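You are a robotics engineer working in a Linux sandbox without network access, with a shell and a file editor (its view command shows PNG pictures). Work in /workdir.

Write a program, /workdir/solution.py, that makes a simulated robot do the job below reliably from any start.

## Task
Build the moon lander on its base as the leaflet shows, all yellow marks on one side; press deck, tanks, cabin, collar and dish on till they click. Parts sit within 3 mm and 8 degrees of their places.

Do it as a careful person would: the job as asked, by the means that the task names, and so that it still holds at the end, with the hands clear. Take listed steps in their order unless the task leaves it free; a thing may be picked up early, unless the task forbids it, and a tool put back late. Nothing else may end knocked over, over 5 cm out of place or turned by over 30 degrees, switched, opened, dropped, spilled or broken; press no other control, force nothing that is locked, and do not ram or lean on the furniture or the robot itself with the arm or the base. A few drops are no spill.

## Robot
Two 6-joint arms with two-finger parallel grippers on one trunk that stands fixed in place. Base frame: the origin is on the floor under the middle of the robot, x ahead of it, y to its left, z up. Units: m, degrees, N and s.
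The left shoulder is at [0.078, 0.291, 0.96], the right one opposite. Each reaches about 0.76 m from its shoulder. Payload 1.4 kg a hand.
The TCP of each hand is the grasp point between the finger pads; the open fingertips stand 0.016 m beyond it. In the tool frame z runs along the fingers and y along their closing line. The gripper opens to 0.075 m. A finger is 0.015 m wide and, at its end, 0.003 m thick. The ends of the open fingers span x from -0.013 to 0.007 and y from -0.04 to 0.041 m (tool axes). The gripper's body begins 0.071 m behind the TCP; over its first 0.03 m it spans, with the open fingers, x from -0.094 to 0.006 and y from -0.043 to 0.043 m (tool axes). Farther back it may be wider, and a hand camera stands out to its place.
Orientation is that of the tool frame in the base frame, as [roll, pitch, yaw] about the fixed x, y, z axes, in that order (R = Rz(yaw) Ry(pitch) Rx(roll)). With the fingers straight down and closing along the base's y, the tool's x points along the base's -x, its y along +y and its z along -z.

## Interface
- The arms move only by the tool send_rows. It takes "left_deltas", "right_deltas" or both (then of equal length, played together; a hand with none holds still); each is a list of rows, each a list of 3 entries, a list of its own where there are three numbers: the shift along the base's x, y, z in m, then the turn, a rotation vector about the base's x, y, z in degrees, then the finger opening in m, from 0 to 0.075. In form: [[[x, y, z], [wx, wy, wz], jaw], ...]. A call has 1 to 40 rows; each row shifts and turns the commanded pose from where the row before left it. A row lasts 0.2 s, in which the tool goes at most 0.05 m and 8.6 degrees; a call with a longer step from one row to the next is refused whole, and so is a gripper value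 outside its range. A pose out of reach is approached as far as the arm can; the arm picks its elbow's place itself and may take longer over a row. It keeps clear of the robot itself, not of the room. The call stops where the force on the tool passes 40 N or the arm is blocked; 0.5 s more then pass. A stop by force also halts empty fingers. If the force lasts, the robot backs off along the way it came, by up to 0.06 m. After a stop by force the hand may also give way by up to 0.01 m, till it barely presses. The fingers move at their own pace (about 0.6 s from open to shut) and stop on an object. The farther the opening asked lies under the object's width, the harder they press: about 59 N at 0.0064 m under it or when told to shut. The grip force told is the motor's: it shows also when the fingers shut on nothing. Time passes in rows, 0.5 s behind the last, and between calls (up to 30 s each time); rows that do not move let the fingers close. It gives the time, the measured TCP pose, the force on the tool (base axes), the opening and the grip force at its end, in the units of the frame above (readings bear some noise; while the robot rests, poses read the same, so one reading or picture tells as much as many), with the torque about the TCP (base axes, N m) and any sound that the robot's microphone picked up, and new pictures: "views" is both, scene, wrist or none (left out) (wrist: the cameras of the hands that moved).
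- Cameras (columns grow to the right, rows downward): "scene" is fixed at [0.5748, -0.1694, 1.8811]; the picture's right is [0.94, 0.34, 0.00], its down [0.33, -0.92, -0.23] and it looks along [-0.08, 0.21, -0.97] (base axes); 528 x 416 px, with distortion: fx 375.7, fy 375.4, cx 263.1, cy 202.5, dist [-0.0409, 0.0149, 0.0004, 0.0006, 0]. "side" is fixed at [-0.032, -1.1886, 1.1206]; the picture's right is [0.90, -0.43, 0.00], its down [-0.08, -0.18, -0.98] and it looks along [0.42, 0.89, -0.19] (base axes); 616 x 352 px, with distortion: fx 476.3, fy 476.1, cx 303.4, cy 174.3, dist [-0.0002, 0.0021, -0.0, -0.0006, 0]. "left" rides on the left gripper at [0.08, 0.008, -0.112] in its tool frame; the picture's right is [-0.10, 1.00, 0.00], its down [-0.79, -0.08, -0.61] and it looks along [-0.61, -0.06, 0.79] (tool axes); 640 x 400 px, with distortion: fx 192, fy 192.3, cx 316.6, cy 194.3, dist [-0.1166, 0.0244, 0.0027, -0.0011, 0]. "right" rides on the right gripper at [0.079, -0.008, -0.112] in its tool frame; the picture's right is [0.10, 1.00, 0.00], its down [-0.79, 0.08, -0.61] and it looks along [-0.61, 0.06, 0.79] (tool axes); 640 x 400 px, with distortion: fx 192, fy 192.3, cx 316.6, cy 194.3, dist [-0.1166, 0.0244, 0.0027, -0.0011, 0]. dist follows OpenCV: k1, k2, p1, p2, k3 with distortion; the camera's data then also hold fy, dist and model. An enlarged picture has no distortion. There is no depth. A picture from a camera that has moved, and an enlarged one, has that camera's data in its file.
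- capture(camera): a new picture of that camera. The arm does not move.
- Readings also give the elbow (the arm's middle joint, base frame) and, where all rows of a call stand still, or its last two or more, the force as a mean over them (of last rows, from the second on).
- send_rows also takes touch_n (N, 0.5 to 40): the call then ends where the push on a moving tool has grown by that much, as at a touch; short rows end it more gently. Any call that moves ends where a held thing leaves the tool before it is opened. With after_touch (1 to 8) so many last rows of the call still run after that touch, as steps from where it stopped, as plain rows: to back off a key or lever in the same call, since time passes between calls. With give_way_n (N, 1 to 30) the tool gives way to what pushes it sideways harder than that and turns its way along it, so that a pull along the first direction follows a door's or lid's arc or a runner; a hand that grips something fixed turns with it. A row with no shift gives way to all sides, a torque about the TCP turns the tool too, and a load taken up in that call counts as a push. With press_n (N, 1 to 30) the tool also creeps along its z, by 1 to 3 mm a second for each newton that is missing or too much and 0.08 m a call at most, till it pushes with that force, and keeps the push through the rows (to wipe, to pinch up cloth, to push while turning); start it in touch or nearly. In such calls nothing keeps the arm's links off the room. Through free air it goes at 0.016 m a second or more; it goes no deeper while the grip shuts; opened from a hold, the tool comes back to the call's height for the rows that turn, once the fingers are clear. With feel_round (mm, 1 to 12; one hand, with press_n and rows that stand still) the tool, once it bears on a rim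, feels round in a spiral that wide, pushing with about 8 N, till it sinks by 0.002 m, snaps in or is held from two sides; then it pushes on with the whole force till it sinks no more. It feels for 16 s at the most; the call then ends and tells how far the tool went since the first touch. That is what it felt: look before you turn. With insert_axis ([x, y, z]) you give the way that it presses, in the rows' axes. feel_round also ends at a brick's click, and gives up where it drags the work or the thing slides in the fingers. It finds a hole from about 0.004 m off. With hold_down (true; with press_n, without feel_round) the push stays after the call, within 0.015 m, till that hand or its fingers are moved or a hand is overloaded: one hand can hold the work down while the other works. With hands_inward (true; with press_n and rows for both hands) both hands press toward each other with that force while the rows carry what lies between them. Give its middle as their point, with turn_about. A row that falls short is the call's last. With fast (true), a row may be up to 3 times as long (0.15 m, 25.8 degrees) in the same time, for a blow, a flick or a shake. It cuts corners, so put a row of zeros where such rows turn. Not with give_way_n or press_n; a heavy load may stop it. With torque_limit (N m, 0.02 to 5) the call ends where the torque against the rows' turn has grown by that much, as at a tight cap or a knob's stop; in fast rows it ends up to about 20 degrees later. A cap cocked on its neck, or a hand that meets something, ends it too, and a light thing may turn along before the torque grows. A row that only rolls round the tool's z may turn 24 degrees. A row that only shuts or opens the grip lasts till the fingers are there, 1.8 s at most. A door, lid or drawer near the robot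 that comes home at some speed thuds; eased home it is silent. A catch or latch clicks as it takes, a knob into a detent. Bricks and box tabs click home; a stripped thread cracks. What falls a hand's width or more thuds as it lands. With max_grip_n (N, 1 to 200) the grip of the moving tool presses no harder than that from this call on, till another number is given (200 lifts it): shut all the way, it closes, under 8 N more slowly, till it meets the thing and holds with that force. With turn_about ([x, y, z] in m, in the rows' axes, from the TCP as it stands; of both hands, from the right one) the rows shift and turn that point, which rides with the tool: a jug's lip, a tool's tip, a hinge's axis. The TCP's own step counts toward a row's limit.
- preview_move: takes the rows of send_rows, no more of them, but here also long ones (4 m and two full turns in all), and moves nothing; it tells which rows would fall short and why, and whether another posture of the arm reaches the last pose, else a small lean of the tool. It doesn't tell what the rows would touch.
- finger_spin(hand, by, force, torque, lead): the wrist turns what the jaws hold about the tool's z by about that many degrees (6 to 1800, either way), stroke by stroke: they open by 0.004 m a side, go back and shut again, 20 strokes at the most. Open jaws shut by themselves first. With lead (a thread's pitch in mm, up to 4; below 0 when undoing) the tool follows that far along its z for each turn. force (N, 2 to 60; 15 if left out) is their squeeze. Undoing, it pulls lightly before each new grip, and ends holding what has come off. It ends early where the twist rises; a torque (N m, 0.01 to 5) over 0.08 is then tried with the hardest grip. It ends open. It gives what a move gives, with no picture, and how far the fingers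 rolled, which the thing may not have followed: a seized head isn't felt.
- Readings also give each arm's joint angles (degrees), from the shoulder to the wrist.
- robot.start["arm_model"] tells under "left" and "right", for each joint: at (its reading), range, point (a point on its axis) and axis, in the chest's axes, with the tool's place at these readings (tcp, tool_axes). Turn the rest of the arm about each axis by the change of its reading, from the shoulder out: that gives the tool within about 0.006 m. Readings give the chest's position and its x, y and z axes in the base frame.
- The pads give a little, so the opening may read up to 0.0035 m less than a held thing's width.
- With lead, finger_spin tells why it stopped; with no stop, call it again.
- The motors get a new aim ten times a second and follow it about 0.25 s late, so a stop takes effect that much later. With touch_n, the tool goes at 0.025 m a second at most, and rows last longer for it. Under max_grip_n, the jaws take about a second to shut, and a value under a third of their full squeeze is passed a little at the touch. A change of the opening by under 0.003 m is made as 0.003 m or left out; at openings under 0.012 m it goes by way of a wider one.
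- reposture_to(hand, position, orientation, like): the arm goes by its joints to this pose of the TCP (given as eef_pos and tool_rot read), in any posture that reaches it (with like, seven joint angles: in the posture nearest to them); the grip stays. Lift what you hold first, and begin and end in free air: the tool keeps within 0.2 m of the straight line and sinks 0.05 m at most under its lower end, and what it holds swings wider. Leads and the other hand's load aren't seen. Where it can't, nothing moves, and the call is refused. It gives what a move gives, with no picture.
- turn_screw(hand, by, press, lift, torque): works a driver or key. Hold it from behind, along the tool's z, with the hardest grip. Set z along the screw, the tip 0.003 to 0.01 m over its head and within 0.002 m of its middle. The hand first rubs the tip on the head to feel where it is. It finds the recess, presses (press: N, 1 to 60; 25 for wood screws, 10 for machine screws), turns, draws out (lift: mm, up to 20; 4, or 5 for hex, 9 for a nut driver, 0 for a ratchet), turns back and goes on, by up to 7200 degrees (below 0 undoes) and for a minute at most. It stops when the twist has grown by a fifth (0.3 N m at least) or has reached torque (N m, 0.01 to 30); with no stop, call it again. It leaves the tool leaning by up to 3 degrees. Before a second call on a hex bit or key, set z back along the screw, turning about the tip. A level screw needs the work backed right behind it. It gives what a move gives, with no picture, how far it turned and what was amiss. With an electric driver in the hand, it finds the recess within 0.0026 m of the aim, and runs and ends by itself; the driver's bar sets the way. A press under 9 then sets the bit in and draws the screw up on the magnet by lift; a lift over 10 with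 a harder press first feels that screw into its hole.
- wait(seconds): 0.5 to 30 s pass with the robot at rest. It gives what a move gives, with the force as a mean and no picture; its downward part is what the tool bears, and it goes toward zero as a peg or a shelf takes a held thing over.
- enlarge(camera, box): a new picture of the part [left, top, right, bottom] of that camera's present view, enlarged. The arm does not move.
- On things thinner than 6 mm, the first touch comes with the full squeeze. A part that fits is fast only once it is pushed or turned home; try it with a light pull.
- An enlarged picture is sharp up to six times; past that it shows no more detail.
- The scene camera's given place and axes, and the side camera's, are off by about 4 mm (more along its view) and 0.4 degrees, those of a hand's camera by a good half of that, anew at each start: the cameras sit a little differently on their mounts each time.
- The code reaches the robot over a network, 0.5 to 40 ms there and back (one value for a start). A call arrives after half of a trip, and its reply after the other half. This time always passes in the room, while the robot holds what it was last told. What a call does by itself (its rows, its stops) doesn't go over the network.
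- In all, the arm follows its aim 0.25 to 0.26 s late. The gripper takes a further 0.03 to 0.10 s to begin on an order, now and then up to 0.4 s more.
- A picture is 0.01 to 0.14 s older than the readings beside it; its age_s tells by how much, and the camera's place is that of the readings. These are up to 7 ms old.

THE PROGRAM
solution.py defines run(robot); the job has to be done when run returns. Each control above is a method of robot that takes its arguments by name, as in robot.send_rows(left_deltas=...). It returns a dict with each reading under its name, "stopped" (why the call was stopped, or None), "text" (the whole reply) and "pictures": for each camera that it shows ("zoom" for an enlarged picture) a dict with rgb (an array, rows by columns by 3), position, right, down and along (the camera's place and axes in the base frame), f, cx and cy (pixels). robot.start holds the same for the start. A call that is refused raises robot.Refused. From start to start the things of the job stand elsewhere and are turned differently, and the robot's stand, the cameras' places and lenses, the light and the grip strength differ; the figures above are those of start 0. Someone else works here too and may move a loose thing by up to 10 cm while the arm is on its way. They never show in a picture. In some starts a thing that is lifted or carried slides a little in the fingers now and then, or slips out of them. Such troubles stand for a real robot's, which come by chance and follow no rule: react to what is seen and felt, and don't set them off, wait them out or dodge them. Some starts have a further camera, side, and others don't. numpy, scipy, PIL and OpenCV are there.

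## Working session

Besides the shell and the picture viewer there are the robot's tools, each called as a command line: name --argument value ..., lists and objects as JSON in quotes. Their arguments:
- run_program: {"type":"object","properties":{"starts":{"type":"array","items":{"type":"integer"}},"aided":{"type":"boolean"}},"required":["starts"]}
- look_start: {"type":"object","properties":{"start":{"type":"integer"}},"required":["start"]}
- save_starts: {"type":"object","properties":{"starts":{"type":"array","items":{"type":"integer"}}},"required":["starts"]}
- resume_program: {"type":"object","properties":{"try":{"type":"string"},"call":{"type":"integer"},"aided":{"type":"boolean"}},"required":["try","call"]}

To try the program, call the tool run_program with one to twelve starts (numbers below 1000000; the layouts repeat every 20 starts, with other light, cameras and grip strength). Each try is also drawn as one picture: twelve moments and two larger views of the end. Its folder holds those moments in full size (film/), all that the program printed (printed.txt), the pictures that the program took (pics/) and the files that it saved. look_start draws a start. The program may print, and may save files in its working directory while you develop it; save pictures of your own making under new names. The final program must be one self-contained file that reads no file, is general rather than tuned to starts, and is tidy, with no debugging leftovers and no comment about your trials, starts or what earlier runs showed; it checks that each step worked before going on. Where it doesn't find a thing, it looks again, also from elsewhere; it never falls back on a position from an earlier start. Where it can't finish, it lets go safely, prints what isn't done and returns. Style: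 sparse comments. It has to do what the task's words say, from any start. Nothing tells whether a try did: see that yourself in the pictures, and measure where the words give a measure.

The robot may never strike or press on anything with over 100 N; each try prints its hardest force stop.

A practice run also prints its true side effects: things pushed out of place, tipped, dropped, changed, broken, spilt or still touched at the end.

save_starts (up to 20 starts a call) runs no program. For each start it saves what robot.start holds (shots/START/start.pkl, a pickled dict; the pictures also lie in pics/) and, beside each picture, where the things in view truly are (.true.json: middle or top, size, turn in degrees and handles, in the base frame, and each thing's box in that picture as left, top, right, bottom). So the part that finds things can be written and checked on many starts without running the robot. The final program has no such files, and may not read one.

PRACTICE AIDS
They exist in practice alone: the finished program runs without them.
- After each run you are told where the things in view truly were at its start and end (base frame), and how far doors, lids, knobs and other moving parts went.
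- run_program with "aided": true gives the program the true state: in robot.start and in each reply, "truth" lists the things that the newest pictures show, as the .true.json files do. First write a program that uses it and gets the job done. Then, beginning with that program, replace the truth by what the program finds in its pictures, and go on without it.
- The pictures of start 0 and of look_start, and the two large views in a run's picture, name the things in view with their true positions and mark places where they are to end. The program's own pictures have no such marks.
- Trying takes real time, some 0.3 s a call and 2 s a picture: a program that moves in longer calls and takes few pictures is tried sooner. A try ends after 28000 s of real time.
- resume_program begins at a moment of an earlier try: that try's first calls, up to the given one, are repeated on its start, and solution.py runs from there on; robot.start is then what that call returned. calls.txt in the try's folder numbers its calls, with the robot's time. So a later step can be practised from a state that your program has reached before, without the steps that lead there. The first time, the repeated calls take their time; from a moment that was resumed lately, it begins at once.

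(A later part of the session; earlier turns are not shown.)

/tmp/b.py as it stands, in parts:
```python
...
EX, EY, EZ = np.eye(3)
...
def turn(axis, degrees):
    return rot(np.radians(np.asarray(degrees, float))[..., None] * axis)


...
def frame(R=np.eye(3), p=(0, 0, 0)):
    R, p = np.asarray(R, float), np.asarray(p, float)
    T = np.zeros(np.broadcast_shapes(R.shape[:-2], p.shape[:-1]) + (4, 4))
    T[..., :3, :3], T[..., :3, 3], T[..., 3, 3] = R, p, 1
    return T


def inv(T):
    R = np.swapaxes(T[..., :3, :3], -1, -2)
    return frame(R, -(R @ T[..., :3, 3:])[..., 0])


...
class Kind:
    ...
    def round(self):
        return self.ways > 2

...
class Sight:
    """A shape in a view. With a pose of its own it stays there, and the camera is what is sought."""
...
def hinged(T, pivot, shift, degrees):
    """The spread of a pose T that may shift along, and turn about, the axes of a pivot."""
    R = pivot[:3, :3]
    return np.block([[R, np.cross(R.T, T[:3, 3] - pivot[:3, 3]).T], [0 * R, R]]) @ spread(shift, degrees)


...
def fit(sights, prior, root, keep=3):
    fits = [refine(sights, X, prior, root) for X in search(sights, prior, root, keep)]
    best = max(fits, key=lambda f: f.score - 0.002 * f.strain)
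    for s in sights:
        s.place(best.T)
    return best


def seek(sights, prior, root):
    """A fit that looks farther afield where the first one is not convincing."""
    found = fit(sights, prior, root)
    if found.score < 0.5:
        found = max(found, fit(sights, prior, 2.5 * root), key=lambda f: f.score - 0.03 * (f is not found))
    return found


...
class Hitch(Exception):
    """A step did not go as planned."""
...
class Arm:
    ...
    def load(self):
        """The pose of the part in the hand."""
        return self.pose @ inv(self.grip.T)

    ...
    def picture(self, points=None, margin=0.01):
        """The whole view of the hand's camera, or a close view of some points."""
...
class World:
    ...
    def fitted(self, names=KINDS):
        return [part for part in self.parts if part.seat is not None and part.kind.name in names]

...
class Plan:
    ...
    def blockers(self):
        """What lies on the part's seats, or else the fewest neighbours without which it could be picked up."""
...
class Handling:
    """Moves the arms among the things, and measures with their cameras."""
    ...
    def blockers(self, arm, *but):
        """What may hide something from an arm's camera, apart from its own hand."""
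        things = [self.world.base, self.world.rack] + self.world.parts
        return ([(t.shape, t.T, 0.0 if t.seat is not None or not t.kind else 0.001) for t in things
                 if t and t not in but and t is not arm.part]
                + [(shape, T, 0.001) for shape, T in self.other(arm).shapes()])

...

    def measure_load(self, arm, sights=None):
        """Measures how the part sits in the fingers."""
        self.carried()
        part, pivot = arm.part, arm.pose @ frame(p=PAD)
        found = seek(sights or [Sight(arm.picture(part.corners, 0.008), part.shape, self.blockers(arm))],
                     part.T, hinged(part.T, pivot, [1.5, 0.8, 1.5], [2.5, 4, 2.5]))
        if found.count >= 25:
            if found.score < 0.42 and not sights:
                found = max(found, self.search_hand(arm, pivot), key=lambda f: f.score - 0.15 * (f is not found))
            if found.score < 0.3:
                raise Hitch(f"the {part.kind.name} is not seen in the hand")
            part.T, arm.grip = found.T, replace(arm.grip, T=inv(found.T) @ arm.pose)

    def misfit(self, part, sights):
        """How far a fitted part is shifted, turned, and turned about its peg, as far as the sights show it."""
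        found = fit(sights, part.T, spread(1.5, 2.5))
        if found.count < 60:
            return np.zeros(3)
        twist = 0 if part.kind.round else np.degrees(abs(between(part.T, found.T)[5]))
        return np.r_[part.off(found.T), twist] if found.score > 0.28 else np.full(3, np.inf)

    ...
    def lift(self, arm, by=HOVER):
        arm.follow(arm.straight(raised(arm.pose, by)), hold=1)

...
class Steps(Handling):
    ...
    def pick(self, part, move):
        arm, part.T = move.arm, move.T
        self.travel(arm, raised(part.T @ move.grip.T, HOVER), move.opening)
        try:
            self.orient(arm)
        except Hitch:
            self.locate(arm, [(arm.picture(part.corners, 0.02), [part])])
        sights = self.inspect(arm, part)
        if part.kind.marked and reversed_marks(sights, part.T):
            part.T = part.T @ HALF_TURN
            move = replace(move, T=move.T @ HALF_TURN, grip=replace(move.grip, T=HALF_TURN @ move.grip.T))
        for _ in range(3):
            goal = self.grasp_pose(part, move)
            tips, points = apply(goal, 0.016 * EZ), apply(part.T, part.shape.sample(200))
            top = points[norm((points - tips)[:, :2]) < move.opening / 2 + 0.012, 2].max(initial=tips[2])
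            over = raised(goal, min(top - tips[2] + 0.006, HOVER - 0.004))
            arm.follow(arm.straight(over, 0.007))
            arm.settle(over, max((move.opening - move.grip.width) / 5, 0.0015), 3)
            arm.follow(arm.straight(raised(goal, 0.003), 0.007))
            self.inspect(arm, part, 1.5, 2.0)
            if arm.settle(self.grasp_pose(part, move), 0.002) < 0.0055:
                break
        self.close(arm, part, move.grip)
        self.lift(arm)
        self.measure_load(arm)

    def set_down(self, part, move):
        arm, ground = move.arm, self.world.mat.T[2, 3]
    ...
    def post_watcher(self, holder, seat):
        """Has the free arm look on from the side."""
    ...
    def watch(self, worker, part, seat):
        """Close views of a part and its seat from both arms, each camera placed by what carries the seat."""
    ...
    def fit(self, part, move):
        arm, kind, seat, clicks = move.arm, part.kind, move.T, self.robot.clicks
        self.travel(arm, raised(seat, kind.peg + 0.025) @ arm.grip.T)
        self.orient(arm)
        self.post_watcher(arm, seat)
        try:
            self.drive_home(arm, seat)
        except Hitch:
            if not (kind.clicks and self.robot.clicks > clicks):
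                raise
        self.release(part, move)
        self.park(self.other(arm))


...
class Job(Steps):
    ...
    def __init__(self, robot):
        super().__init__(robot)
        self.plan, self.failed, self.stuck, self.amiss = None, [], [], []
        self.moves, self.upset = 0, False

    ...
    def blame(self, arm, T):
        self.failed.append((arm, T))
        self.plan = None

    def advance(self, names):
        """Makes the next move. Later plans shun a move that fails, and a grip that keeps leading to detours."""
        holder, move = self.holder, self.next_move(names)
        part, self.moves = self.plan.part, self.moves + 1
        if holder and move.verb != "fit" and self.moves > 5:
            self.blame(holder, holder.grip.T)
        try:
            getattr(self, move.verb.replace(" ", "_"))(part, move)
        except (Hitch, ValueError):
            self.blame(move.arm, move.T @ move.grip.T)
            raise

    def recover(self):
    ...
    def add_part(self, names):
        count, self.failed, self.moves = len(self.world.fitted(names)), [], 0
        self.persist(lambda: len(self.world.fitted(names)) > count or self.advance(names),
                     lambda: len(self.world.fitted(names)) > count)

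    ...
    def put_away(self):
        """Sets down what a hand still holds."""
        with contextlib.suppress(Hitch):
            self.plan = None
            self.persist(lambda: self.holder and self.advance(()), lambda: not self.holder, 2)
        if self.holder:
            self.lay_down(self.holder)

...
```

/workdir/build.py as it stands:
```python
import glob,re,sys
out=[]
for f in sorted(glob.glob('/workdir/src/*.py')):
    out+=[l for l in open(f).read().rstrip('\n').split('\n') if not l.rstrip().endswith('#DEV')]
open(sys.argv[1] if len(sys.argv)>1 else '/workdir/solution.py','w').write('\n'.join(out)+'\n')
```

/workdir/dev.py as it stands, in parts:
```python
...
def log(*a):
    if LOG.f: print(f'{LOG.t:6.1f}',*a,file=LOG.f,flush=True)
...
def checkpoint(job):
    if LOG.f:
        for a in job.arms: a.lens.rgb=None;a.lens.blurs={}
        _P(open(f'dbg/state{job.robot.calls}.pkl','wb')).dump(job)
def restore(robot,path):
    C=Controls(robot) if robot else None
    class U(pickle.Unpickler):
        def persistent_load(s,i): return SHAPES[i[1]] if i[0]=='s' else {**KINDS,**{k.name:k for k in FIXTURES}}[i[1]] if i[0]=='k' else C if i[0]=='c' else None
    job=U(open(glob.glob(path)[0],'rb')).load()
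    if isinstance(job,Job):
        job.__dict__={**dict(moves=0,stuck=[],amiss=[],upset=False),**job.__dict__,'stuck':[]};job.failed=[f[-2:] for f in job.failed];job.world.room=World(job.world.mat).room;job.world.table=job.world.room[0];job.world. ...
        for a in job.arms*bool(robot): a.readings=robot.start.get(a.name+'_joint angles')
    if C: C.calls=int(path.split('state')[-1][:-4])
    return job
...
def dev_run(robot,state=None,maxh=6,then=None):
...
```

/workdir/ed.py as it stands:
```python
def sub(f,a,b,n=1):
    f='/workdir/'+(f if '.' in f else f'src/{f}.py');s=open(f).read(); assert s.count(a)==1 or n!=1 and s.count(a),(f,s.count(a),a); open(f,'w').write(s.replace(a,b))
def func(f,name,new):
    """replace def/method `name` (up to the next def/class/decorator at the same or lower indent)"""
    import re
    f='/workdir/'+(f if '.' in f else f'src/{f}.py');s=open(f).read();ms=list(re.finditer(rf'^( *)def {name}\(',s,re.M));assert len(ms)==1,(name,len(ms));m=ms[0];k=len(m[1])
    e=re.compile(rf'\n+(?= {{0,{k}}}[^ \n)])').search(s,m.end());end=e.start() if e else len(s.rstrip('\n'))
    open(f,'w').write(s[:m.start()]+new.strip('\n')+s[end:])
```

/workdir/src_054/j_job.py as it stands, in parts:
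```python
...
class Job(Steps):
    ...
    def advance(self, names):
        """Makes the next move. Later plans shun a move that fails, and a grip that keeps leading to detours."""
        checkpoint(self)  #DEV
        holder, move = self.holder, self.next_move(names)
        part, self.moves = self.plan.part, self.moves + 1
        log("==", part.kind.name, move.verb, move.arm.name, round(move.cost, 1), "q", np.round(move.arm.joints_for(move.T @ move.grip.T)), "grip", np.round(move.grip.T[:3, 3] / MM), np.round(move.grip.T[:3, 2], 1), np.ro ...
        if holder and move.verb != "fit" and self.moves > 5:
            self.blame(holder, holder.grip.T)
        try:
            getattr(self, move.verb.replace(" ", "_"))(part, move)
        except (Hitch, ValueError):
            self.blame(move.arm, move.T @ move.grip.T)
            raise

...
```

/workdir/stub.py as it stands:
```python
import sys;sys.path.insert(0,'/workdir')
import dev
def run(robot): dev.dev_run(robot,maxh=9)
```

```bash
cd /workdir && python - <<'E'
import pickle
R=pickle.load(open('/tmp/fl0.pkl','rb'))+pickle.load(open('/tmp/fl1.pkl','rb'))
for r in R:
    if not r[0] and r[7]>.82*r[6]: print(r[8],r[9],r[1],r[2],*[round(x,2) for x in r[4:6]],*[round(x) for x in r[6:8]])
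E
grep "==\|HITCH" runs/054_start166/out.txt | awk '$1>1130' | cut -c1-130
```

```text
027_start117  742.5 fit 1 0.81 0.63 100 85
027_start117  899.5 fit 1 0.78 0.64 121 110
052_start154  776.2 fit 1 0.83 0.6 104 88
054_start166 1909.6 hand over 5 0.65 0.8 57 74
054_start166 1915.5 hand over 1 0.61 0.72 50 62
054_start166 1921.9 hand over 2 0.6 0.53 34 38
054_start166 1927.4 hand over 3 0.6 0.57 50 58
054_start166 1936.0 hand over 4 0.5 0.48 21 31
054_start166 1944.0 hand over 5 0.58 0.51 18 42
054_start166 1947.6 hand over 6 0.64 0.61 62 71
054_start166 1951.2 hand over 7 0.52 0.49 31 38
054_start166 1961.4 hand over 9 0.58 0.57 58 67
054_start166 1980.5 hand over 11 0.66 0.64 50 83
054_start166 1984.5 hand over 1 0.66 0.64 49 83
054_start166 1990.7 hand over 2 0.47 0.71 28 64
054_start166 1993.1 hand over 3 0.54 0.8 32 68
054_start166 1996.7 hand over 4 0.49 0.71 27 55
054_start166 2011.8 hand over 5 0.62 0.74 50 60
054_start166 2015.5 hand over 1 0.6 0.74 48 61
054_start166 2021.9 hand over 2 0.64 0.5 13 16
054_start166 2030.6 hand over 3 0.49 0.43 6 11
054_start166 2040.6 hand over 4 0.56 0.48 8 14
054_start166 2056.5 hand over 5 0.6 0.74 48 60
038_start120  841.5 pick 1 0.5 0.57 65 54
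038_start120  851.0 pick 2 0.47 0.56 55 49
043_start135  817.8 fit 1 0.8 0.63 103 88
054_start160  902.8 pick 1 0.44 0.5 45 39
054_start160  915.0 pick 3 0.51 0.68 54 50
1137.5 HITCH engage < drive_home < fit < advance < <lambda> < persist the orange tank does not find its peg
1146.0 == orange tank fit right 1.2 q [  1.  46. 100. -10.  21. -46.] grip [ -3. -12.  17.] [ 0.2  0.9 -0.3] [-1.   0.2 -0. ] call
1299.8 HITCH engage < drive_home < fit < advance < <lambda> < persist the orange tank does not find its peg
1308.2 == orange tank fit right 2.3 q [  2.  43. 116. -45.  30. -23.] grip [ -2. -12.  18.] [ 0.2  1.  -0.2] [-1.   0.2 -0. ] call
1434.2 HITCH engage < drive_home < fit < advance < <lambda> < persist the orange tank does not find its peg
1442.6 == orange tank fit right 4.0 q [  0.  50.  92.  -0.  14. -54.] grip [ -5. -11.  16.] [ 0.4  0.9 -0.2] [-0.9  0.4  0. ] call
1579.4 HITCH engage < drive_home < fit < advance < <lambda> < persist the orange tank does not find its peg
1587.8 == orange tank fit right 5.3 q [  2.  46. 115. -53.  28. -19.] grip [ -5. -11.  15.] [ 0.4  0.9 -0.2] [-0.9  0.4  0. ] call
1704.1 HITCH engage < drive_home < fit < advance < <lambda> < persist the orange tank does not find its peg
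1712.1 == orange tank fit right 5.2 q [  -0.   70.   52.   71.    9. -106.] grip [ -5. -10.  14.] [ 0.5  0.9 -0.1] [-0.9  0.5  0. 
1868.6 HITCH engage < drive_home < fit < advance < <lambda> < persist the orange tank does not find its peg
1877.0 == orange tank hand over left 18.0 q [ 14.  30. 118. -45.  26.  96.] grip [-1. 10. 14.] [-0. -1.  0.] [ 0.  0. -1.] call 18
1909.6 == orange tank hand over right 10.8 q [ 21.  19. 125. -57.  35.  85.] grip [-0. -7. 19.] [ 0.   0.8 -0.6] [ 1. -0.  0.] cal
1980.5 == orange tank hand over left 18.3 q [ 22.   6. 134. -49.  45.   2.] grip [-1. 10. 14.] [-0. -1.  0.] [ 0.  0. -1.] call 19
2011.8 == orange tank hand over right 8.5 q [ 27.  10. 140. -64.  63.  86.] grip [-0. -4. 20.] [ 0.   0.5 -0.9] [ 1. -0.  0.] call
2051.7 HITCH close < hand_over < advance < <lambda> < persist the fingers missed the orange tank
2076.9 HITCH next_move < advance < <lambda> < persist there is no way on with the orange tank
```

```bash
cd /workdir && grep -n "HALF_TURN =" src/*.py; python - <<'E'
from ed import *
sub('i_work','''    def misfit(self, part, sights):''','''    def check_ends(self, arm, seat=None):
        """Makes sure which way round a tank is held, since its ends differ but little."""
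        part = arm.part
        if not part.kind.name.endswith("tank"):
            return
        sights = self.sights_of_load(arm) if seat is None else self.watch(arm, part, seat)
        this, other = (fit(sights, T, hinged(T, frame(p=part.centre), 1.5, 3), 1)
                       for T in (part.T, part.T @ frame(turn(EX, 180), 0.026 * EZ)))
        log("  ENDS", round(this.support), round(other.support))  #DEV
        if other.support > 1.1 * this.support + 5:
            part.T, arm.grip = other.T, replace(arm.grip, T=inv(other.T) @ arm.pose)
            raise Hitch(f"the {part.kind.name} is the other way round")

    def misfit(self, part, sights):''')
sub('i_work','''    def measure_load(self, arm, sights=None):''','''    def sights_of_load(self, arm):
        return [Sight(arm.picture(arm.part.corners, 0.008), arm.part.shape, self.blockers(arm))]

    def measure_load(self, arm, sights=None):''')
sub('i_work','''        found = seek(sights or [Sight(arm.picture(part.corners, 0.008), part.shape, self.blockers(arm))],
                     part.T, hinged(part.T, pivot, [1.5, 0.8, 1.5], [2.5, 4, 2.5]))
''','''        found = seek(sights or self.sights_of_load(arm), part.T, hinged(part.T, pivot, [1.5, 0.8, 1.5], [2.5, 4, 2.5]))
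''')
sub('i_work','''        self.lift(arm)
        self.measure_load(arm)
''','''        self.lift(arm)
        self.measure_load(arm)
        self.check_ends(arm)
''')
sub('i_work','''        self.post_watcher(arm, seat)
''','''        self.post_watcher(arm, seat)
        self.check_ends(arm, seat)
''')
sub('i_work','other.support > 1.1 * this.support + 5','other.support > 1.1 * max(this.support, 10) + 5')
sub('j_job','self.moves, self.upset = 0, False','self.moves, self.misses, self.upset = 0, 0, False')
sub('j_job','''        checkpoint(self)  #DEV
''','''        checkpoint(self)  #DEV
        if self.holder and self.misses >= 3:
            self.moves = self.misses = 0
            self.put_away()
            raise Hitch("the part is put down and looked at anew")
''')
sub('j_job','''            self.blame(move.arm, move.T @ move.grip.T)
''','''            self.blame(move.arm, move.T @ move.grip.T)
            self.misses += move.verb == "fit"
''')
sub('j_job','count, self.failed, self.moves = len(self.world.fitted(names)), [], 0','count, self.failed, self.moves, self.misses = len(self.world.fitted(names)), [], 0, 0')
E
sed -i 's/dict(moves=0,/dict(moves=0,misses=0,/' dev.py
cat > solution.py <<'E'
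import sys,os;sys.path.insert(0,'/workdir')
import dev
def run(robot):
    n=int(os.path.basename(os.getcwd())[:3])
    if n==57: dev.Handling.check_ends=lambda *a:None
    dev.dev_run(robot,('054_start166',618 if n==55 else 651),maxh=8,then=lambda job: job.add_part(("orange tank",)))
E
python build.py /tmp/b.py && python lint.py /tmp/b.py | tail -2
```

```text
src/d_view.py:5:HALF_TURN = frame(turn(EZ, 180))
long []
lines 2673
```

resume_program --try "054_start166" --call 618

```text
start 166: the program ran to its end; ended at 988 s after 119 calls; force stops 0; side effects: none; picture: runs/055_start166/film.png
truly, at the start (base frame, m): engine bell middle [0.45, 0.062, 0.766], turned 53.0 degrees; landing leg middle [0.527, -0.484, 0.758], turned -87.0 degrees; landing leg middle [0.615, -0.346, 0.783], turned -180.0 degrees; landing leg middle [0.406, -0.361, 0.758], turned 102.0 degrees; landing leg middle [0.601, -0.458, 0.758], turned 16.0 degrees; solar wing middle [0.503, -0.283, 0.756], turned 63.0 degrees; solar wing middle [0.391, -0.249, 0.756], turned 176.0 degrees; moon rover middle [0.466, -0.492, 0.758], turned -134.0 degrees; descent deck middle [0.585, 0.095, 0.774], turned -90.0 degrees; orange lander tank middle [0.417, 0.335, 0.754], turned 11.0 degrees; orange lander tank middle [0.344, 0.066, 0.752], turned -98.0 degrees; white lander tank middle [0.363, 0.247, 0.763], turned -28.0 degrees; white lander tank middle [0.332, 0.002, 0.752], turned 93.0 degrees; crew cabin middle [0.591, 0.234, 0.772], turned -33.0 degrees; docking collar middle [0.489, -0.412, 0.759], turned 174.0 degrees; dish antenna middle [0.408, -0.472, 0.761], turned 166.0 degrees
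truly, at the end (base frame, m): engine bell middle [0.55, -0.1, 0.79], turned 61.0 degrees; landing leg middle [0.602, -0.05, 0.799], turned 45.0 degrees; landing leg middle [0.499, -0.15, 0.799], turned -137.0 degrees; landing leg middle [0.6, -0.151, 0.799], turned -46.0 degrees; landing leg middle [0.5, -0.048, 0.799], turned 134.0 degrees; solar wing middle [0.503, -0.283, 0.756], turned 63.0 degrees; solar wing middle [0.391, -0.249, 0.756], turned 176.0 degrees; moon rover middle [0.473, -0.1, 0.774], turned -90.0 degrees; descent deck middle [0.55, -0.1, 0.833], turned -91.0 degrees; orange lander tank middle [0.551, -0.06, 0.833], turned -101.0 degrees; orange lander tank middle [0.55, -0.14, 0.833], turned -157.0 degrees; white lander tank middle [0.51, -0.1, 0.833], turned -106.0 degrees; white lander tank middle [0.332, 0.002, 0.752], turned 93.0 degrees; crew cabin middle [0.591, 0.234, 0.772], turned -33.0 degrees; docking collar middle [0.489, -0.412, 0.759], turned 174.0 degrees; dish antenna middle [0.408, -0.472, 0.761], turned 166.0 degrees
Trying again: the orange tank is the other way round
['white tank', 'cabin', 'wing', 'wing', 'collar', 'dish']
```

resume_program --try "054_start166" --call 651

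```text
start 166: the program ran to its end; ended at 1011 s after 101 calls; force stops 0; side effects: none; picture: runs/056_start166/film.png
truly, at the start (base frame, m): engine bell middle [0.45, 0.062, 0.766], turned 53.0 degrees; landing leg middle [0.527, -0.484, 0.758], turned -87.0 degrees; landing leg middle [0.615, -0.346, 0.783], turned -180.0 degrees; landing leg middle [0.406, -0.361, 0.758], turned 102.0 degrees; landing leg middle [0.601, -0.458, 0.758], turned 16.0 degrees; solar wing middle [0.503, -0.283, 0.756], turned 63.0 degrees; solar wing middle [0.391, -0.249, 0.756], turned 176.0 degrees; moon rover middle [0.466, -0.492, 0.758], turned -134.0 degrees; descent deck middle [0.585, 0.095, 0.774], turned -90.0 degrees; orange lander tank middle [0.417, 0.335, 0.754], turned 11.0 degrees; orange lander tank middle [0.344, 0.066, 0.752], turned -98.0 degrees; white lander tank middle [0.363, 0.247, 0.763], turned -28.0 degrees; white lander tank middle [0.332, 0.002, 0.752], turned 93.0 degrees; crew cabin middle [0.591, 0.234, 0.772], turned -33.0 degrees; docking collar middle [0.489, -0.412, 0.759], turned 174.0 degrees; dish antenna middle [0.408, -0.472, 0.761], turned 166.0 degrees
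truly, at the end (base frame, m): engine bell middle [0.55, -0.1, 0.79], turned 61.0 degrees; landing leg middle [0.602, -0.05, 0.799], turned 45.0 degrees; landing leg middle [0.499, -0.15, 0.799], turned -137.0 degrees; landing leg middle [0.6, -0.151, 0.799], turned -46.0 degrees; landing leg middle [0.5, -0.048, 0.799], turned 134.0 degrees; solar wing middle [0.503, -0.283, 0.756], turned 63.0 degrees; solar wing middle [0.391, -0.249, 0.756], turned 176.0 degrees; moon rover middle [0.473, -0.1, 0.774], turned -90.0 degrees; descent deck middle [0.55, -0.1, 0.833], turned -91.0 degrees; orange lander tank middle [0.551, -0.06, 0.833], turned -101.0 degrees; orange lander tank middle [0.55, -0.14, 0.833], turned 78.0 degrees; white lander tank middle [0.51, -0.1, 0.833], turned -106.0 degrees; white lander tank middle [0.332, 0.002, 0.752], turned 93.0 degrees; crew cabin middle [0.591, 0.234, 0.772], turned -33.0 degrees; docking collar middle [0.489, -0.412, 0.759], turned 174.0 degrees; dish antenna middle [0.408, -0.472, 0.761], turned 166.0 degrees
Trying again: the orange tank is the other way round
['white tank', 'cabin', 'wing', 'wing', 'collar', 'dish']
```

resume_program --try "054_start166" --call 651

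```text
start 166: the program ran to its end; ended at 2021 s after 1282 calls; force stops 0; side effects: none; picture: runs/057_start166/film.png
truly, at the start (base frame, m): engine bell middle [0.45, 0.062, 0.766], turned 53.0 degrees; landing leg middle [0.527, -0.484, 0.758], turned -87.0 degrees; landing leg middle [0.615, -0.346, 0.783], turned -180.0 degrees; landing leg middle [0.406, -0.361, 0.758], turned 102.0 degrees; landing leg middle [0.601, -0.458, 0.758], turned 16.0 degrees; solar wing middle [0.503, -0.283, 0.756], turned 63.0 degrees; solar wing middle [0.391, -0.249, 0.756], turned 176.0 degrees; moon rover middle [0.466, -0.492, 0.758], turned -134.0 degrees; descent deck middle [0.585, 0.095, 0.774], turned -90.0 degrees; orange lander tank middle [0.417, 0.335, 0.754], turned 11.0 degrees; orange lander tank middle [0.344, 0.066, 0.752], turned -98.0 degrees; white lander tank middle [0.363, 0.247, 0.763], turned -28.0 degrees; white lander tank middle [0.332, 0.002, 0.752], turned 93.0 degrees; crew cabin middle [0.591, 0.234, 0.772], turned -33.0 degrees; docking collar middle [0.489, -0.412, 0.759], turned 174.0 degrees; dish antenna middle [0.408, -0.472, 0.761], turned 166.0 degrees
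truly, at the end (base frame, m): engine bell middle [0.551, -0.096, 0.79], turned 61.0 degrees; landing leg middle [0.603, -0.046, 0.799], turned 46.0 degrees; landing leg middle [0.501, -0.146, 0.799], turned -135.0 degrees; landing leg middle [0.602, -0.148, 0.799], turned -46.0 degrees; landing leg middle [0.502, -0.045, 0.799], turned 135.0 degrees; solar wing middle [0.504, -0.282, 0.756], turned 63.0 degrees; solar wing middle [0.392, -0.248, 0.756], turned 176.0 degrees; moon rover middle [0.475, -0.097, 0.774], turned -90.0 degrees; descent deck middle [0.552, -0.096, 0.833], turned -90.0 degrees; orange lander tank middle [0.552, -0.056, 0.833], turned -101.0 degrees; orange lander tank middle [0.375, 0.157, 0.763], turned -149.0 degrees; white lander tank middle [0.512, -0.096, 0.833], turned -106.0 degrees; white lander tank middle [0.332, 0.002, 0.752], turned 93.0 degrees; crew cabin middle [0.591, 0.235, 0.772], turned -33.0 degrees; docking collar middle [0.49, -0.411, 0.759], turned 174.0 degrees; dish antenna middle [0.409, -0.471, 0.761], turned 166.0 degrees
Trying again: the orange tank does not find its peg
Trying again: the orange tank does not find its peg
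Trying again: the orange tank does not find its peg
Trying again: the part is put down and looked at anew
Trying again: the orange tank does not find its peg
Trying again: the orange tank does not find its peg
Trying again: the orange tank does not find its peg
```

```bash
cd /workdir && cp stub.py solution.py; for r in 055 056 057; do echo $r; grep "==\|HITCH\|ENDS\|REPLY\|Error" runs/${r}*/out.txt | cut -c1-110; done
```

```text
055
   0.0 == orange tank pick left 8.9 q [ 45.  30. 126.   3. 113.  36.] grip [-8.  0.  3.] [0.9 0.  0.5] [0. 1. 
 816.3   ENDS 48 69
 816.3 HITCH check_ends < pick < advance < <lambda> < persist the orange tank is the other way round
 819.5 == orange tank hand over right 23.9 q [  27.   10.  140.  -66.   38. -103.] grip [10.  1. 14.] [-1.  0.
 854.6 == orange tank hand over left 14.1 q [ 21.  23.  72.  68.  56. 103.] grip [-5.  0. 21.] [ 0.6 -0.  -0.8
 886.1 == orange tank set down left 4.3 q [ 62.  66.  65.  55. 121. -85.] grip [-5.  0. 21.] [ 0.5 -0.  -0.8] 
 908.1 == orange tank pick right 0.3 q [ 38.  27. 126.  -5.  94.   7.] grip [-6.  0. 21.] [ 0.5  0.  -0.9] [0.
 932.2   ENDS 81 39
 932.2 == orange tank fit right 0.1 q [ 13.  53.  58.  58.  61. -75.] grip [-5.  0. 22.] [ 0.5 -0.  -0.9] [ 0.
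 946.6   ENDS 115 95
 969.9   REPLY send_rows None ['heard: snap']
056
   0.0 == orange tank fit right 0.0 q [ 16.  51.  57.  58.  73. -57.] grip [ 0. -6. 31.] [-0.   0.3 -0.9] [-1.
 866.2   ENDS 120 138
 866.2 HITCH check_ends < fit < advance < <lambda> < persist the orange tank is the other way round
 874.6 == orange tank hand over left 11.2 q [14. 35. 80. 60. 35. 93.] grip [-7.  0. 21.] [ 0.6  0.  -0.8] [0. 
 911.4 == orange tank set down left 4.8 q [ 41.  32. 125.  -3. 113.  38.] grip [-6. -0. 21.] [ 0.6  0.  -0.8] 
 927.7 == orange tank pick right 0.8 q [42. 60. 66. 54. 80. 86.] grip [ 1.  0. 21.] [-0.2  0.  -1. ] [0. 1. 0.
 952.0   ENDS 64 30
 952.0 == orange tank fit right 0.2 q [ 10.  55.  56.  64.  79. 100.] grip [ 1.  0. 23.] [-0.2  0.  -1. ] [-0.
 964.8   ENDS 105 59
 991.1   REPLY send_rows None ['heard: snap']
057
   0.0 == orange tank fit right 0.0 q [ 16.  51.  57.  58.  73. -57.] grip [ 0. -6. 31.] [-0.   0.3 -0.9] [-1.
 976.9 HITCH engage < drive_home < fit < advance < <lambda> < persist the orange tank does not find its peg
 984.7 == orange tank fit right 1.1 q [ 14.  56.  52.  64.  65. -73.] grip [-0. -7. 29.] [ 0.   0.4 -0.9] [-1.
1182.3 HITCH engage < drive_home < fit < advance < <lambda> < persist the orange tank does not find its peg
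1190.5 == orange tank fit right 1.2 q [ 14.  38.  88.  22.  70. -30.] grip [-2. -8. 28.] [ 0.1  0.6 -0.8] [-1.
1328.4 HITCH engage < drive_home < fit < advance < <lambda> < persist the orange tank does not find its peg
1336.6 == orange tank hand over left 22.0 q [ 14.  29. 118. -45.  26.  96.] grip [-1. 10. 14.] [-0. -1.  0.] [
1369.2 == orange tank hand over right 19.7 q [20. 40. 81. 49. 26. 85.] grip [-0. -8.  3.] [0.  0.9 0.5] [-1.  
1413.3 == orange tank hand over left 10.8 q [ 19.   7. 122. -10.  49.  21.] grip [-4.  0. 30.] [ 0.3  0.  -1. 
1453.9 == orange tank set down left 4.0 q [46. 57. 66. 52. 97. 50.] grip [-4.  0. 32.] [ 0.2 -0.  -1. ] [-0.  
1469.3 HITCH advance < <lambda> < persist the part is put down and looked at anew
1479.9 == orange tank pick right 0.9 q [27. 42. 99. 37. 81. 86.] grip [ 1.  0. 21.] [-0.2  0.  -1. ] [0. 1. 0.
1507.5 == orange tank fit right 0.3 q [ 10.  56.  56.  65.  78. 101.] grip [ 1.  0. 22.] [-0.2 -0.  -1. ] [ 0.
1669.1 HITCH engage < drive_home < fit < advance < <lambda> < persist the orange tank does not find its peg
1677.9 == orange tank fit right 1.8 q [  6.  55.  65.  57.  62. 106.] grip [ 2.  1. 21.] [-0.5 -0.1 -0.9] [-0.
1845.2 HITCH engage < drive_home < fit < advance < <lambda> < persist the orange tank does not find its peg
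1853.2 == orange tank fit right 3.4 q [  6.  55.  65.  55.  62. 101.] grip [ 2.  0. 20.] [-0.5 -0.1 -0.9] [-0.
1996.5 HITCH engage < drive_home < fit < advance < <lambda> < persist the orange tank does not find its peg
2004.3 == orange tank set down right 4.6 q [ 43.  71.  52.  46.  58. 103.] grip [ 3.  1. 17.] [-0.5 -0.1 -0.8]
2020.7 HITCH advance < <lambda> < persist the part is put down and looked at anew
```

```bash
cd /workdir && ls && ls runs | tail -12
```

```text
__pycache__
al.py
al.sh
am.py
an5.py
an6.py
b1.py
b2.py
b3.py
ba.py
ba0.pkl
ba1.pkl
bp.py
build.py
c1.py
c2.py
c3.py
c4.py
c5.py
c6.py
c7.py
c8.py
cams0.pkl
cols.pkl
cs.py
cs2.py
d1.py
d2.py
d74.py
dall.sh
dd.py
dev.py
ds.py
e.py
e1.py
e2.py
e3.py
e4.py
e5.py
e6.py
ed.py
fcal.py
fcal2.py
fl.py
fl2.py
g1.py
hs.py
k0.py
k1.py
k2.py
lf.py
lg.sh
lib0.py
lib1.py
lint.py
m1.py
m2.py
m3.py
mats.pkl
mem.py
mm.py
models_dev.py
mv.py
o1.txt
o2.txt
p1.py
p2.py
p3.py
p4.py
pics
rf.py
rg.py
rp.py
runs
sf.py
shots
solution.py
solution_022.py
solution_built.py
src
src_015
src_016b
src_018
src_019
src_022
src_026
src_038
src_045
src_050
src_054
start0
stub.py
sv.py
sv2.py
t1.py
t2.py
t74.py
tr.py
v
vw.py
w1.py
wl.py
052_start162
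053_start157
054_start159
054_start160
054_start161
054_start163
054_start164
054_start165
054_start166
055_start166
056_start166
057_start166
```

```bash
cd /workdir && cat stub.py && cat build.py && wc -l src/*.py
```

```text
import sys;sys.path.insert(0,'/workdir')
import dev
def run(robot): dev.dev_run(robot,maxh=9)
import glob,re,sys
out=[]
for f in sorted(glob.glob('/workdir/src/*.py')):
    out+=[l for l in open(f).read().rstrip('\n').split('\n') if not l.rstrip().endswith('#DEV')]
open(sys.argv[1] if len(sys.argv)>1 else '/workdir/solution.py','w').write('\n'.join(out)+'\n')
    88 src/a_math.py
   137 src/b_shape.py
   144 src/c_models.py
   227 src/c_parts.py
   306 src/d_view.py
   307 src/e_arm.py
   159 src/f_world.py
   278 src/g_plan.py
    57 src/h_find.py
   297 src/h_scan.py
   477 src/i_work.py
   228 src/j_job.py
  2705 total
```

```bash
cd /workdir && cp -r src src_058 && cp stub.py solution.py && cat dev.py | head -120
```

```text
import glob,pickle,sys,time,os,json
for _k in('OMP_NUM_THREADS','OPENBLAS_NUM_THREADS'): os.environ[_k]='1'
from PIL import Image
for _f in sorted(glob.glob('/workdir/'+os.environ.get('SRC','src')+'/*.py')): exec(compile(open(_f).read(),_f,'exec'))
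np.set_printoptions(precision=4,suppress=True,linewidth=200)
def load(name):
    d=pickle.load(open(name+'.pkl','rb'));d['rgb']=np.array(Image.open(name+'.png').convert('RGB'));return d
def overlay(view,items,others=(),scale=1,gain=1.4,col=(255,0,255),spacing=3):
    im=cv2.resize(np.clip(view.rgb*float(gain),0,255).astype(np.uint8),None,fx=scale,fy=scale,interpolation=cv2.INTER_CUBIC)
    for it in items:
        sh,T=it[:2]
        k,uv,n=visible_edges(view,sh,T,[o for o in others if o[1] is not T],spacing/scale)
        for u in np.round((uv+.5)*scale-.5).astype(int): im[u[1],u[0]]=it[2] if len(it)>2 else col
    return im
def montage(ims,out,cols=2):
    h=max(i.shape[0] for i in ims);w=max(i.shape[1] for i in ims);rows=-(-len(ims)//cols)
    M=np.zeros((h*rows,w*cols,3),np.uint8)
    for j,im in enumerate(ims): M[j//cols*h:j//cols*h+im.shape[0],j%cols*w:j%cols*w+im.shape[1]]=im
    Image.fromarray(M).save(out)

TRUE={'engine bell':'bell','landing leg':'leg','solar wing':'wing','moon rover':'rover','descent deck':'deck','orange lander tank':'orange tank','white lander tank':'white tank','crew cabin':'cabin','docking collar':'collar','dish antenna':'dish'}
def true_part(t):
    k=KINDS[TRUE[t['name']]]
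    R=turn(EZ,t['yaw']+(90 if k.name in('deck','cabin') else 0))@turn(EX,t['tilt'])
    return Thing(k.shape,frame(R,np.array(t['centre'])-R@k.shape.centre),k)
def mat_at(s):
    c={12:(.466,-.10),14:(.465,.08),17:(.413,-.03)}.get(s%20) or pickle.load(open('/workdir/mats.pkl','rb'))[s%20][:2,3]
    return frame(p=[*c,.749])
def true_world(s):
    from tr import truth
    M=mat_at(s);w=World(Thing(MAT,M),Thing(BASE,M@frame(p=[.03,0,0])),Thing(RACK,M@frame(p=[.115,-.27,0])))
    w.parts=[true_part(t) for t in truth(s%20)]
    w.clutter=[box_thing((0,-.3,0),(.01,.25,.25),M@frame(turn(EY,35),[.19,0,-.009]))]
    return w

cv2.setNumThreads(1)
class LOG: f=None;t=0;n=0;t0=time.time()
def log(*a):
    if LOG.f: print(f'{LOG.t:6.1f}',*a,file=LOG.f,flush=True)
def start_log(): LOG.f=open('out.txt','w');os.makedirs('dbg',exist_ok=True)
def log_reply(arm,r):
    LOG.t=r.get('time_s',LOG.t);ex=[l for l in r['text'].split('\n') if not l.startswith(("stops so far",'left_','right_','chest','time_s','left joints allow','right joints allow','truth'))]
    if arm in('capture','enlarge'): ex=[l for l in ex if 'heard' in l]
    if ex or r.get('stopped'): log('  REPLY',arm,r.get('stopped'),ex)
def keep(obj,name):
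    for v in (obj if isinstance(obj,(list,tuple)) else obj.values() if isinstance(obj,dict) else [obj]):
        if isinstance(v,View): v.blurs={}
    pickle.dump(obj,open(name,'wb'))

NAMES={MAT:'mat',BASE:'base',RACK:'rack',PALM:'palm',CAMERA:'camera',FINGERS[1]:'f1',FINGERS[-1]:'f-1',**{k.shape:n for n,k in KINDS.items()}}
SHAPES={n:s for s,n in NAMES.items()}
def log_fit(sights,prior,root,best):
    if not LOG.f or 'judged' in (sys._getframe(2).f_code.co_name,): return
    LOG.n+=1;d=between(prior,best.T);nm=lambda L:[(NAMES[s],T,g) for s,T,g in L if s in NAMES]
    log(f'  fit#{LOG.n}','+'.join(NAMES[s.shape] for s in sights),'cam' if sights[0].T is not None else 'obj',f'score {best.score:.2f} n {best.count} strain {best.strain:.1f}',np.round(d[:3]/MM,1),np.round(np.degrees(d[3:]),1))
    views=list({id(s.view):s.view for s in sights}.values())
    if views[0].size[0]>700: return
    S=[(views.index(s.view),NAMES[s.shape],nm(s.others),s.T,s.spacing) for s in sights]
    V=[dict(png=cv2.imencode('.webp',v.rgb,[cv2.IMWRITE_WEBP_QUALITY,97])[1],f=v.f,c=v.c,dist=v.dist,T=v.T,size=v.size,given=v.given,riders=nm(v.riders)) for v in views]
    pickle.dump((V,S,prior,root,best.T),open(f'dbg/{LOG.n}.pkl','wb'))
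def load_fit(run,n):
    V,S,prior,root,X=pickle.load(open(glob.glob(f'/workdir/runs/{run}*/dbg/{n}.pkl')[0],'rb'));views=[];un=lambda L:[(SHAPES[s],T,g) for s,T,g in L]
    for d in V:
        v=View.__new__(View);v.__dict__.update(d);v.rgb=cv2.imdecode(d['png'],1);v.blurs={};v.riders=un(d['riders']);views.append(v)
    return [Sight(views[i],SHAPES[n],un(o),T,sp) for i,n,o,T,sp in S],prior,root,X
def draw_fit(sights,X,gain=1.5,im=None,col=(255,0,255),which=0):
    v=sights[which].view
    if im is None: im=np.clip(v.rgb*float(gain),0,255).astype(np.uint8)
    for s in sights:
        if s.view is v:
            for u in np.round(s.edges(X)[1]).astype(int): im[u[1]:u[1]+2,u[0]:u[0]+2]=col
    return im

def log_follow(arm,before,way,aim,motor,n,hold):
    if LOG.f:
        with open('moves.txt','a') as f: print(LOG.t,arm.side,n,hold,*np.r_[before,way,aim,motor,arm.q].round(3),file=f)
        log('  follow',arm.name,'step',np.round(motor-before,2),'miss',np.round(arm.q-motor,2))

import traceback
class _P(pickle.Pickler):
    def persistent_id(s,o):
        if isinstance(o,Shape) and o in NAMES: return ('s',NAMES[o])
        if isinstance(o,Kind): return ('k',o.name)
        if isinstance(o,Controls): return ('c','')
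        if isinstance(o,Plan): return ('n','')
def checkpoint(job):
    if LOG.f:
        for a in job.arms: a.lens.rgb=None;a.lens.blurs={}
        _P(open(f'dbg/state{job.robot.calls}.pkl','wb')).dump(job)
def restore(robot,path):
    C=Controls(robot) if robot else None
    class U(pickle.Unpickler):
        def persistent_load(s,i): return SHAPES[i[1]] if i[0]=='s' else {**KINDS,**{k.name:k for k in FIXTURES}}[i[1]] if i[0]=='k' else C if i[0]=='c' else None
    job=U(open(glob.glob(path)[0],'rb')).load()
    if isinstance(job,Job):
        job.__dict__={**dict(moves=0,misses=0,stuck=[],amiss=[],upset=False),**job.__dict__,'stuck':[]};job.failed=[f[-2:] for f in job.failed];job.world.room=World(job.world.mat).room;job.world.table=job.world.room[0];job.world.__dict__.setdefault('doubted',[]);job.world.__dict__.setdefault('askew',[])
        for a in job.arms*bool(robot): a.readings=robot.start.get(a.name+'_joint angles')
    if C: C.calls=int(path.split('state')[-1][:-4])
    return job
class Abort(Exception): pass
def log_hitch(job):
    log('HITCH',' < '.join(f'{f.name}' for f in traceback.extract_tb(sys.exc_info()[2])[::-1]),sys.exc_info()[1]);LOG.h=getattr(LOG,'h',0)+1
    if LOG.h>=getattr(LOG,'maxh',6): raise Abort()
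def log_survey(whole,w):
    if LOG.f:
        log('NOTE survey',len(w.loose()),'loose',[(p.kind.name,round(float(p.score),2)) for p in w.loose() if getattr(p,'score',9)<1.15]);whole.blurs={}
        cv2.imwrite(f'dbg/survey{int(LOG.t)}.jpg',overlay(whole,[(p.shape,p.T) for p in w.parts],[(t.shape,t.T,0) for t in (w.rack,w.base) if t],gain=1.1)[...,::-1]);whole.blurs={}
        _P(open(f'dbg/survey{int(LOG.t)}.pkl','wb')).dump(whole)
def finish(job): job.put_away();job.clear_off();print(job.left_to_do())
def dev_run(robot,state=None,maxh=6,then=None):
    import resource
    start_log();LOG.maxh=maxh
    try:
        if state: 
            job=restore(robot,f'/workdir/runs/{state[0]}*/dbg/state{state[1]}.pkl')
            if then: then(job)
            else: job.build()
            finish(job)
        else: run(robot)
    except Abort: log("NOTE aborted")
```

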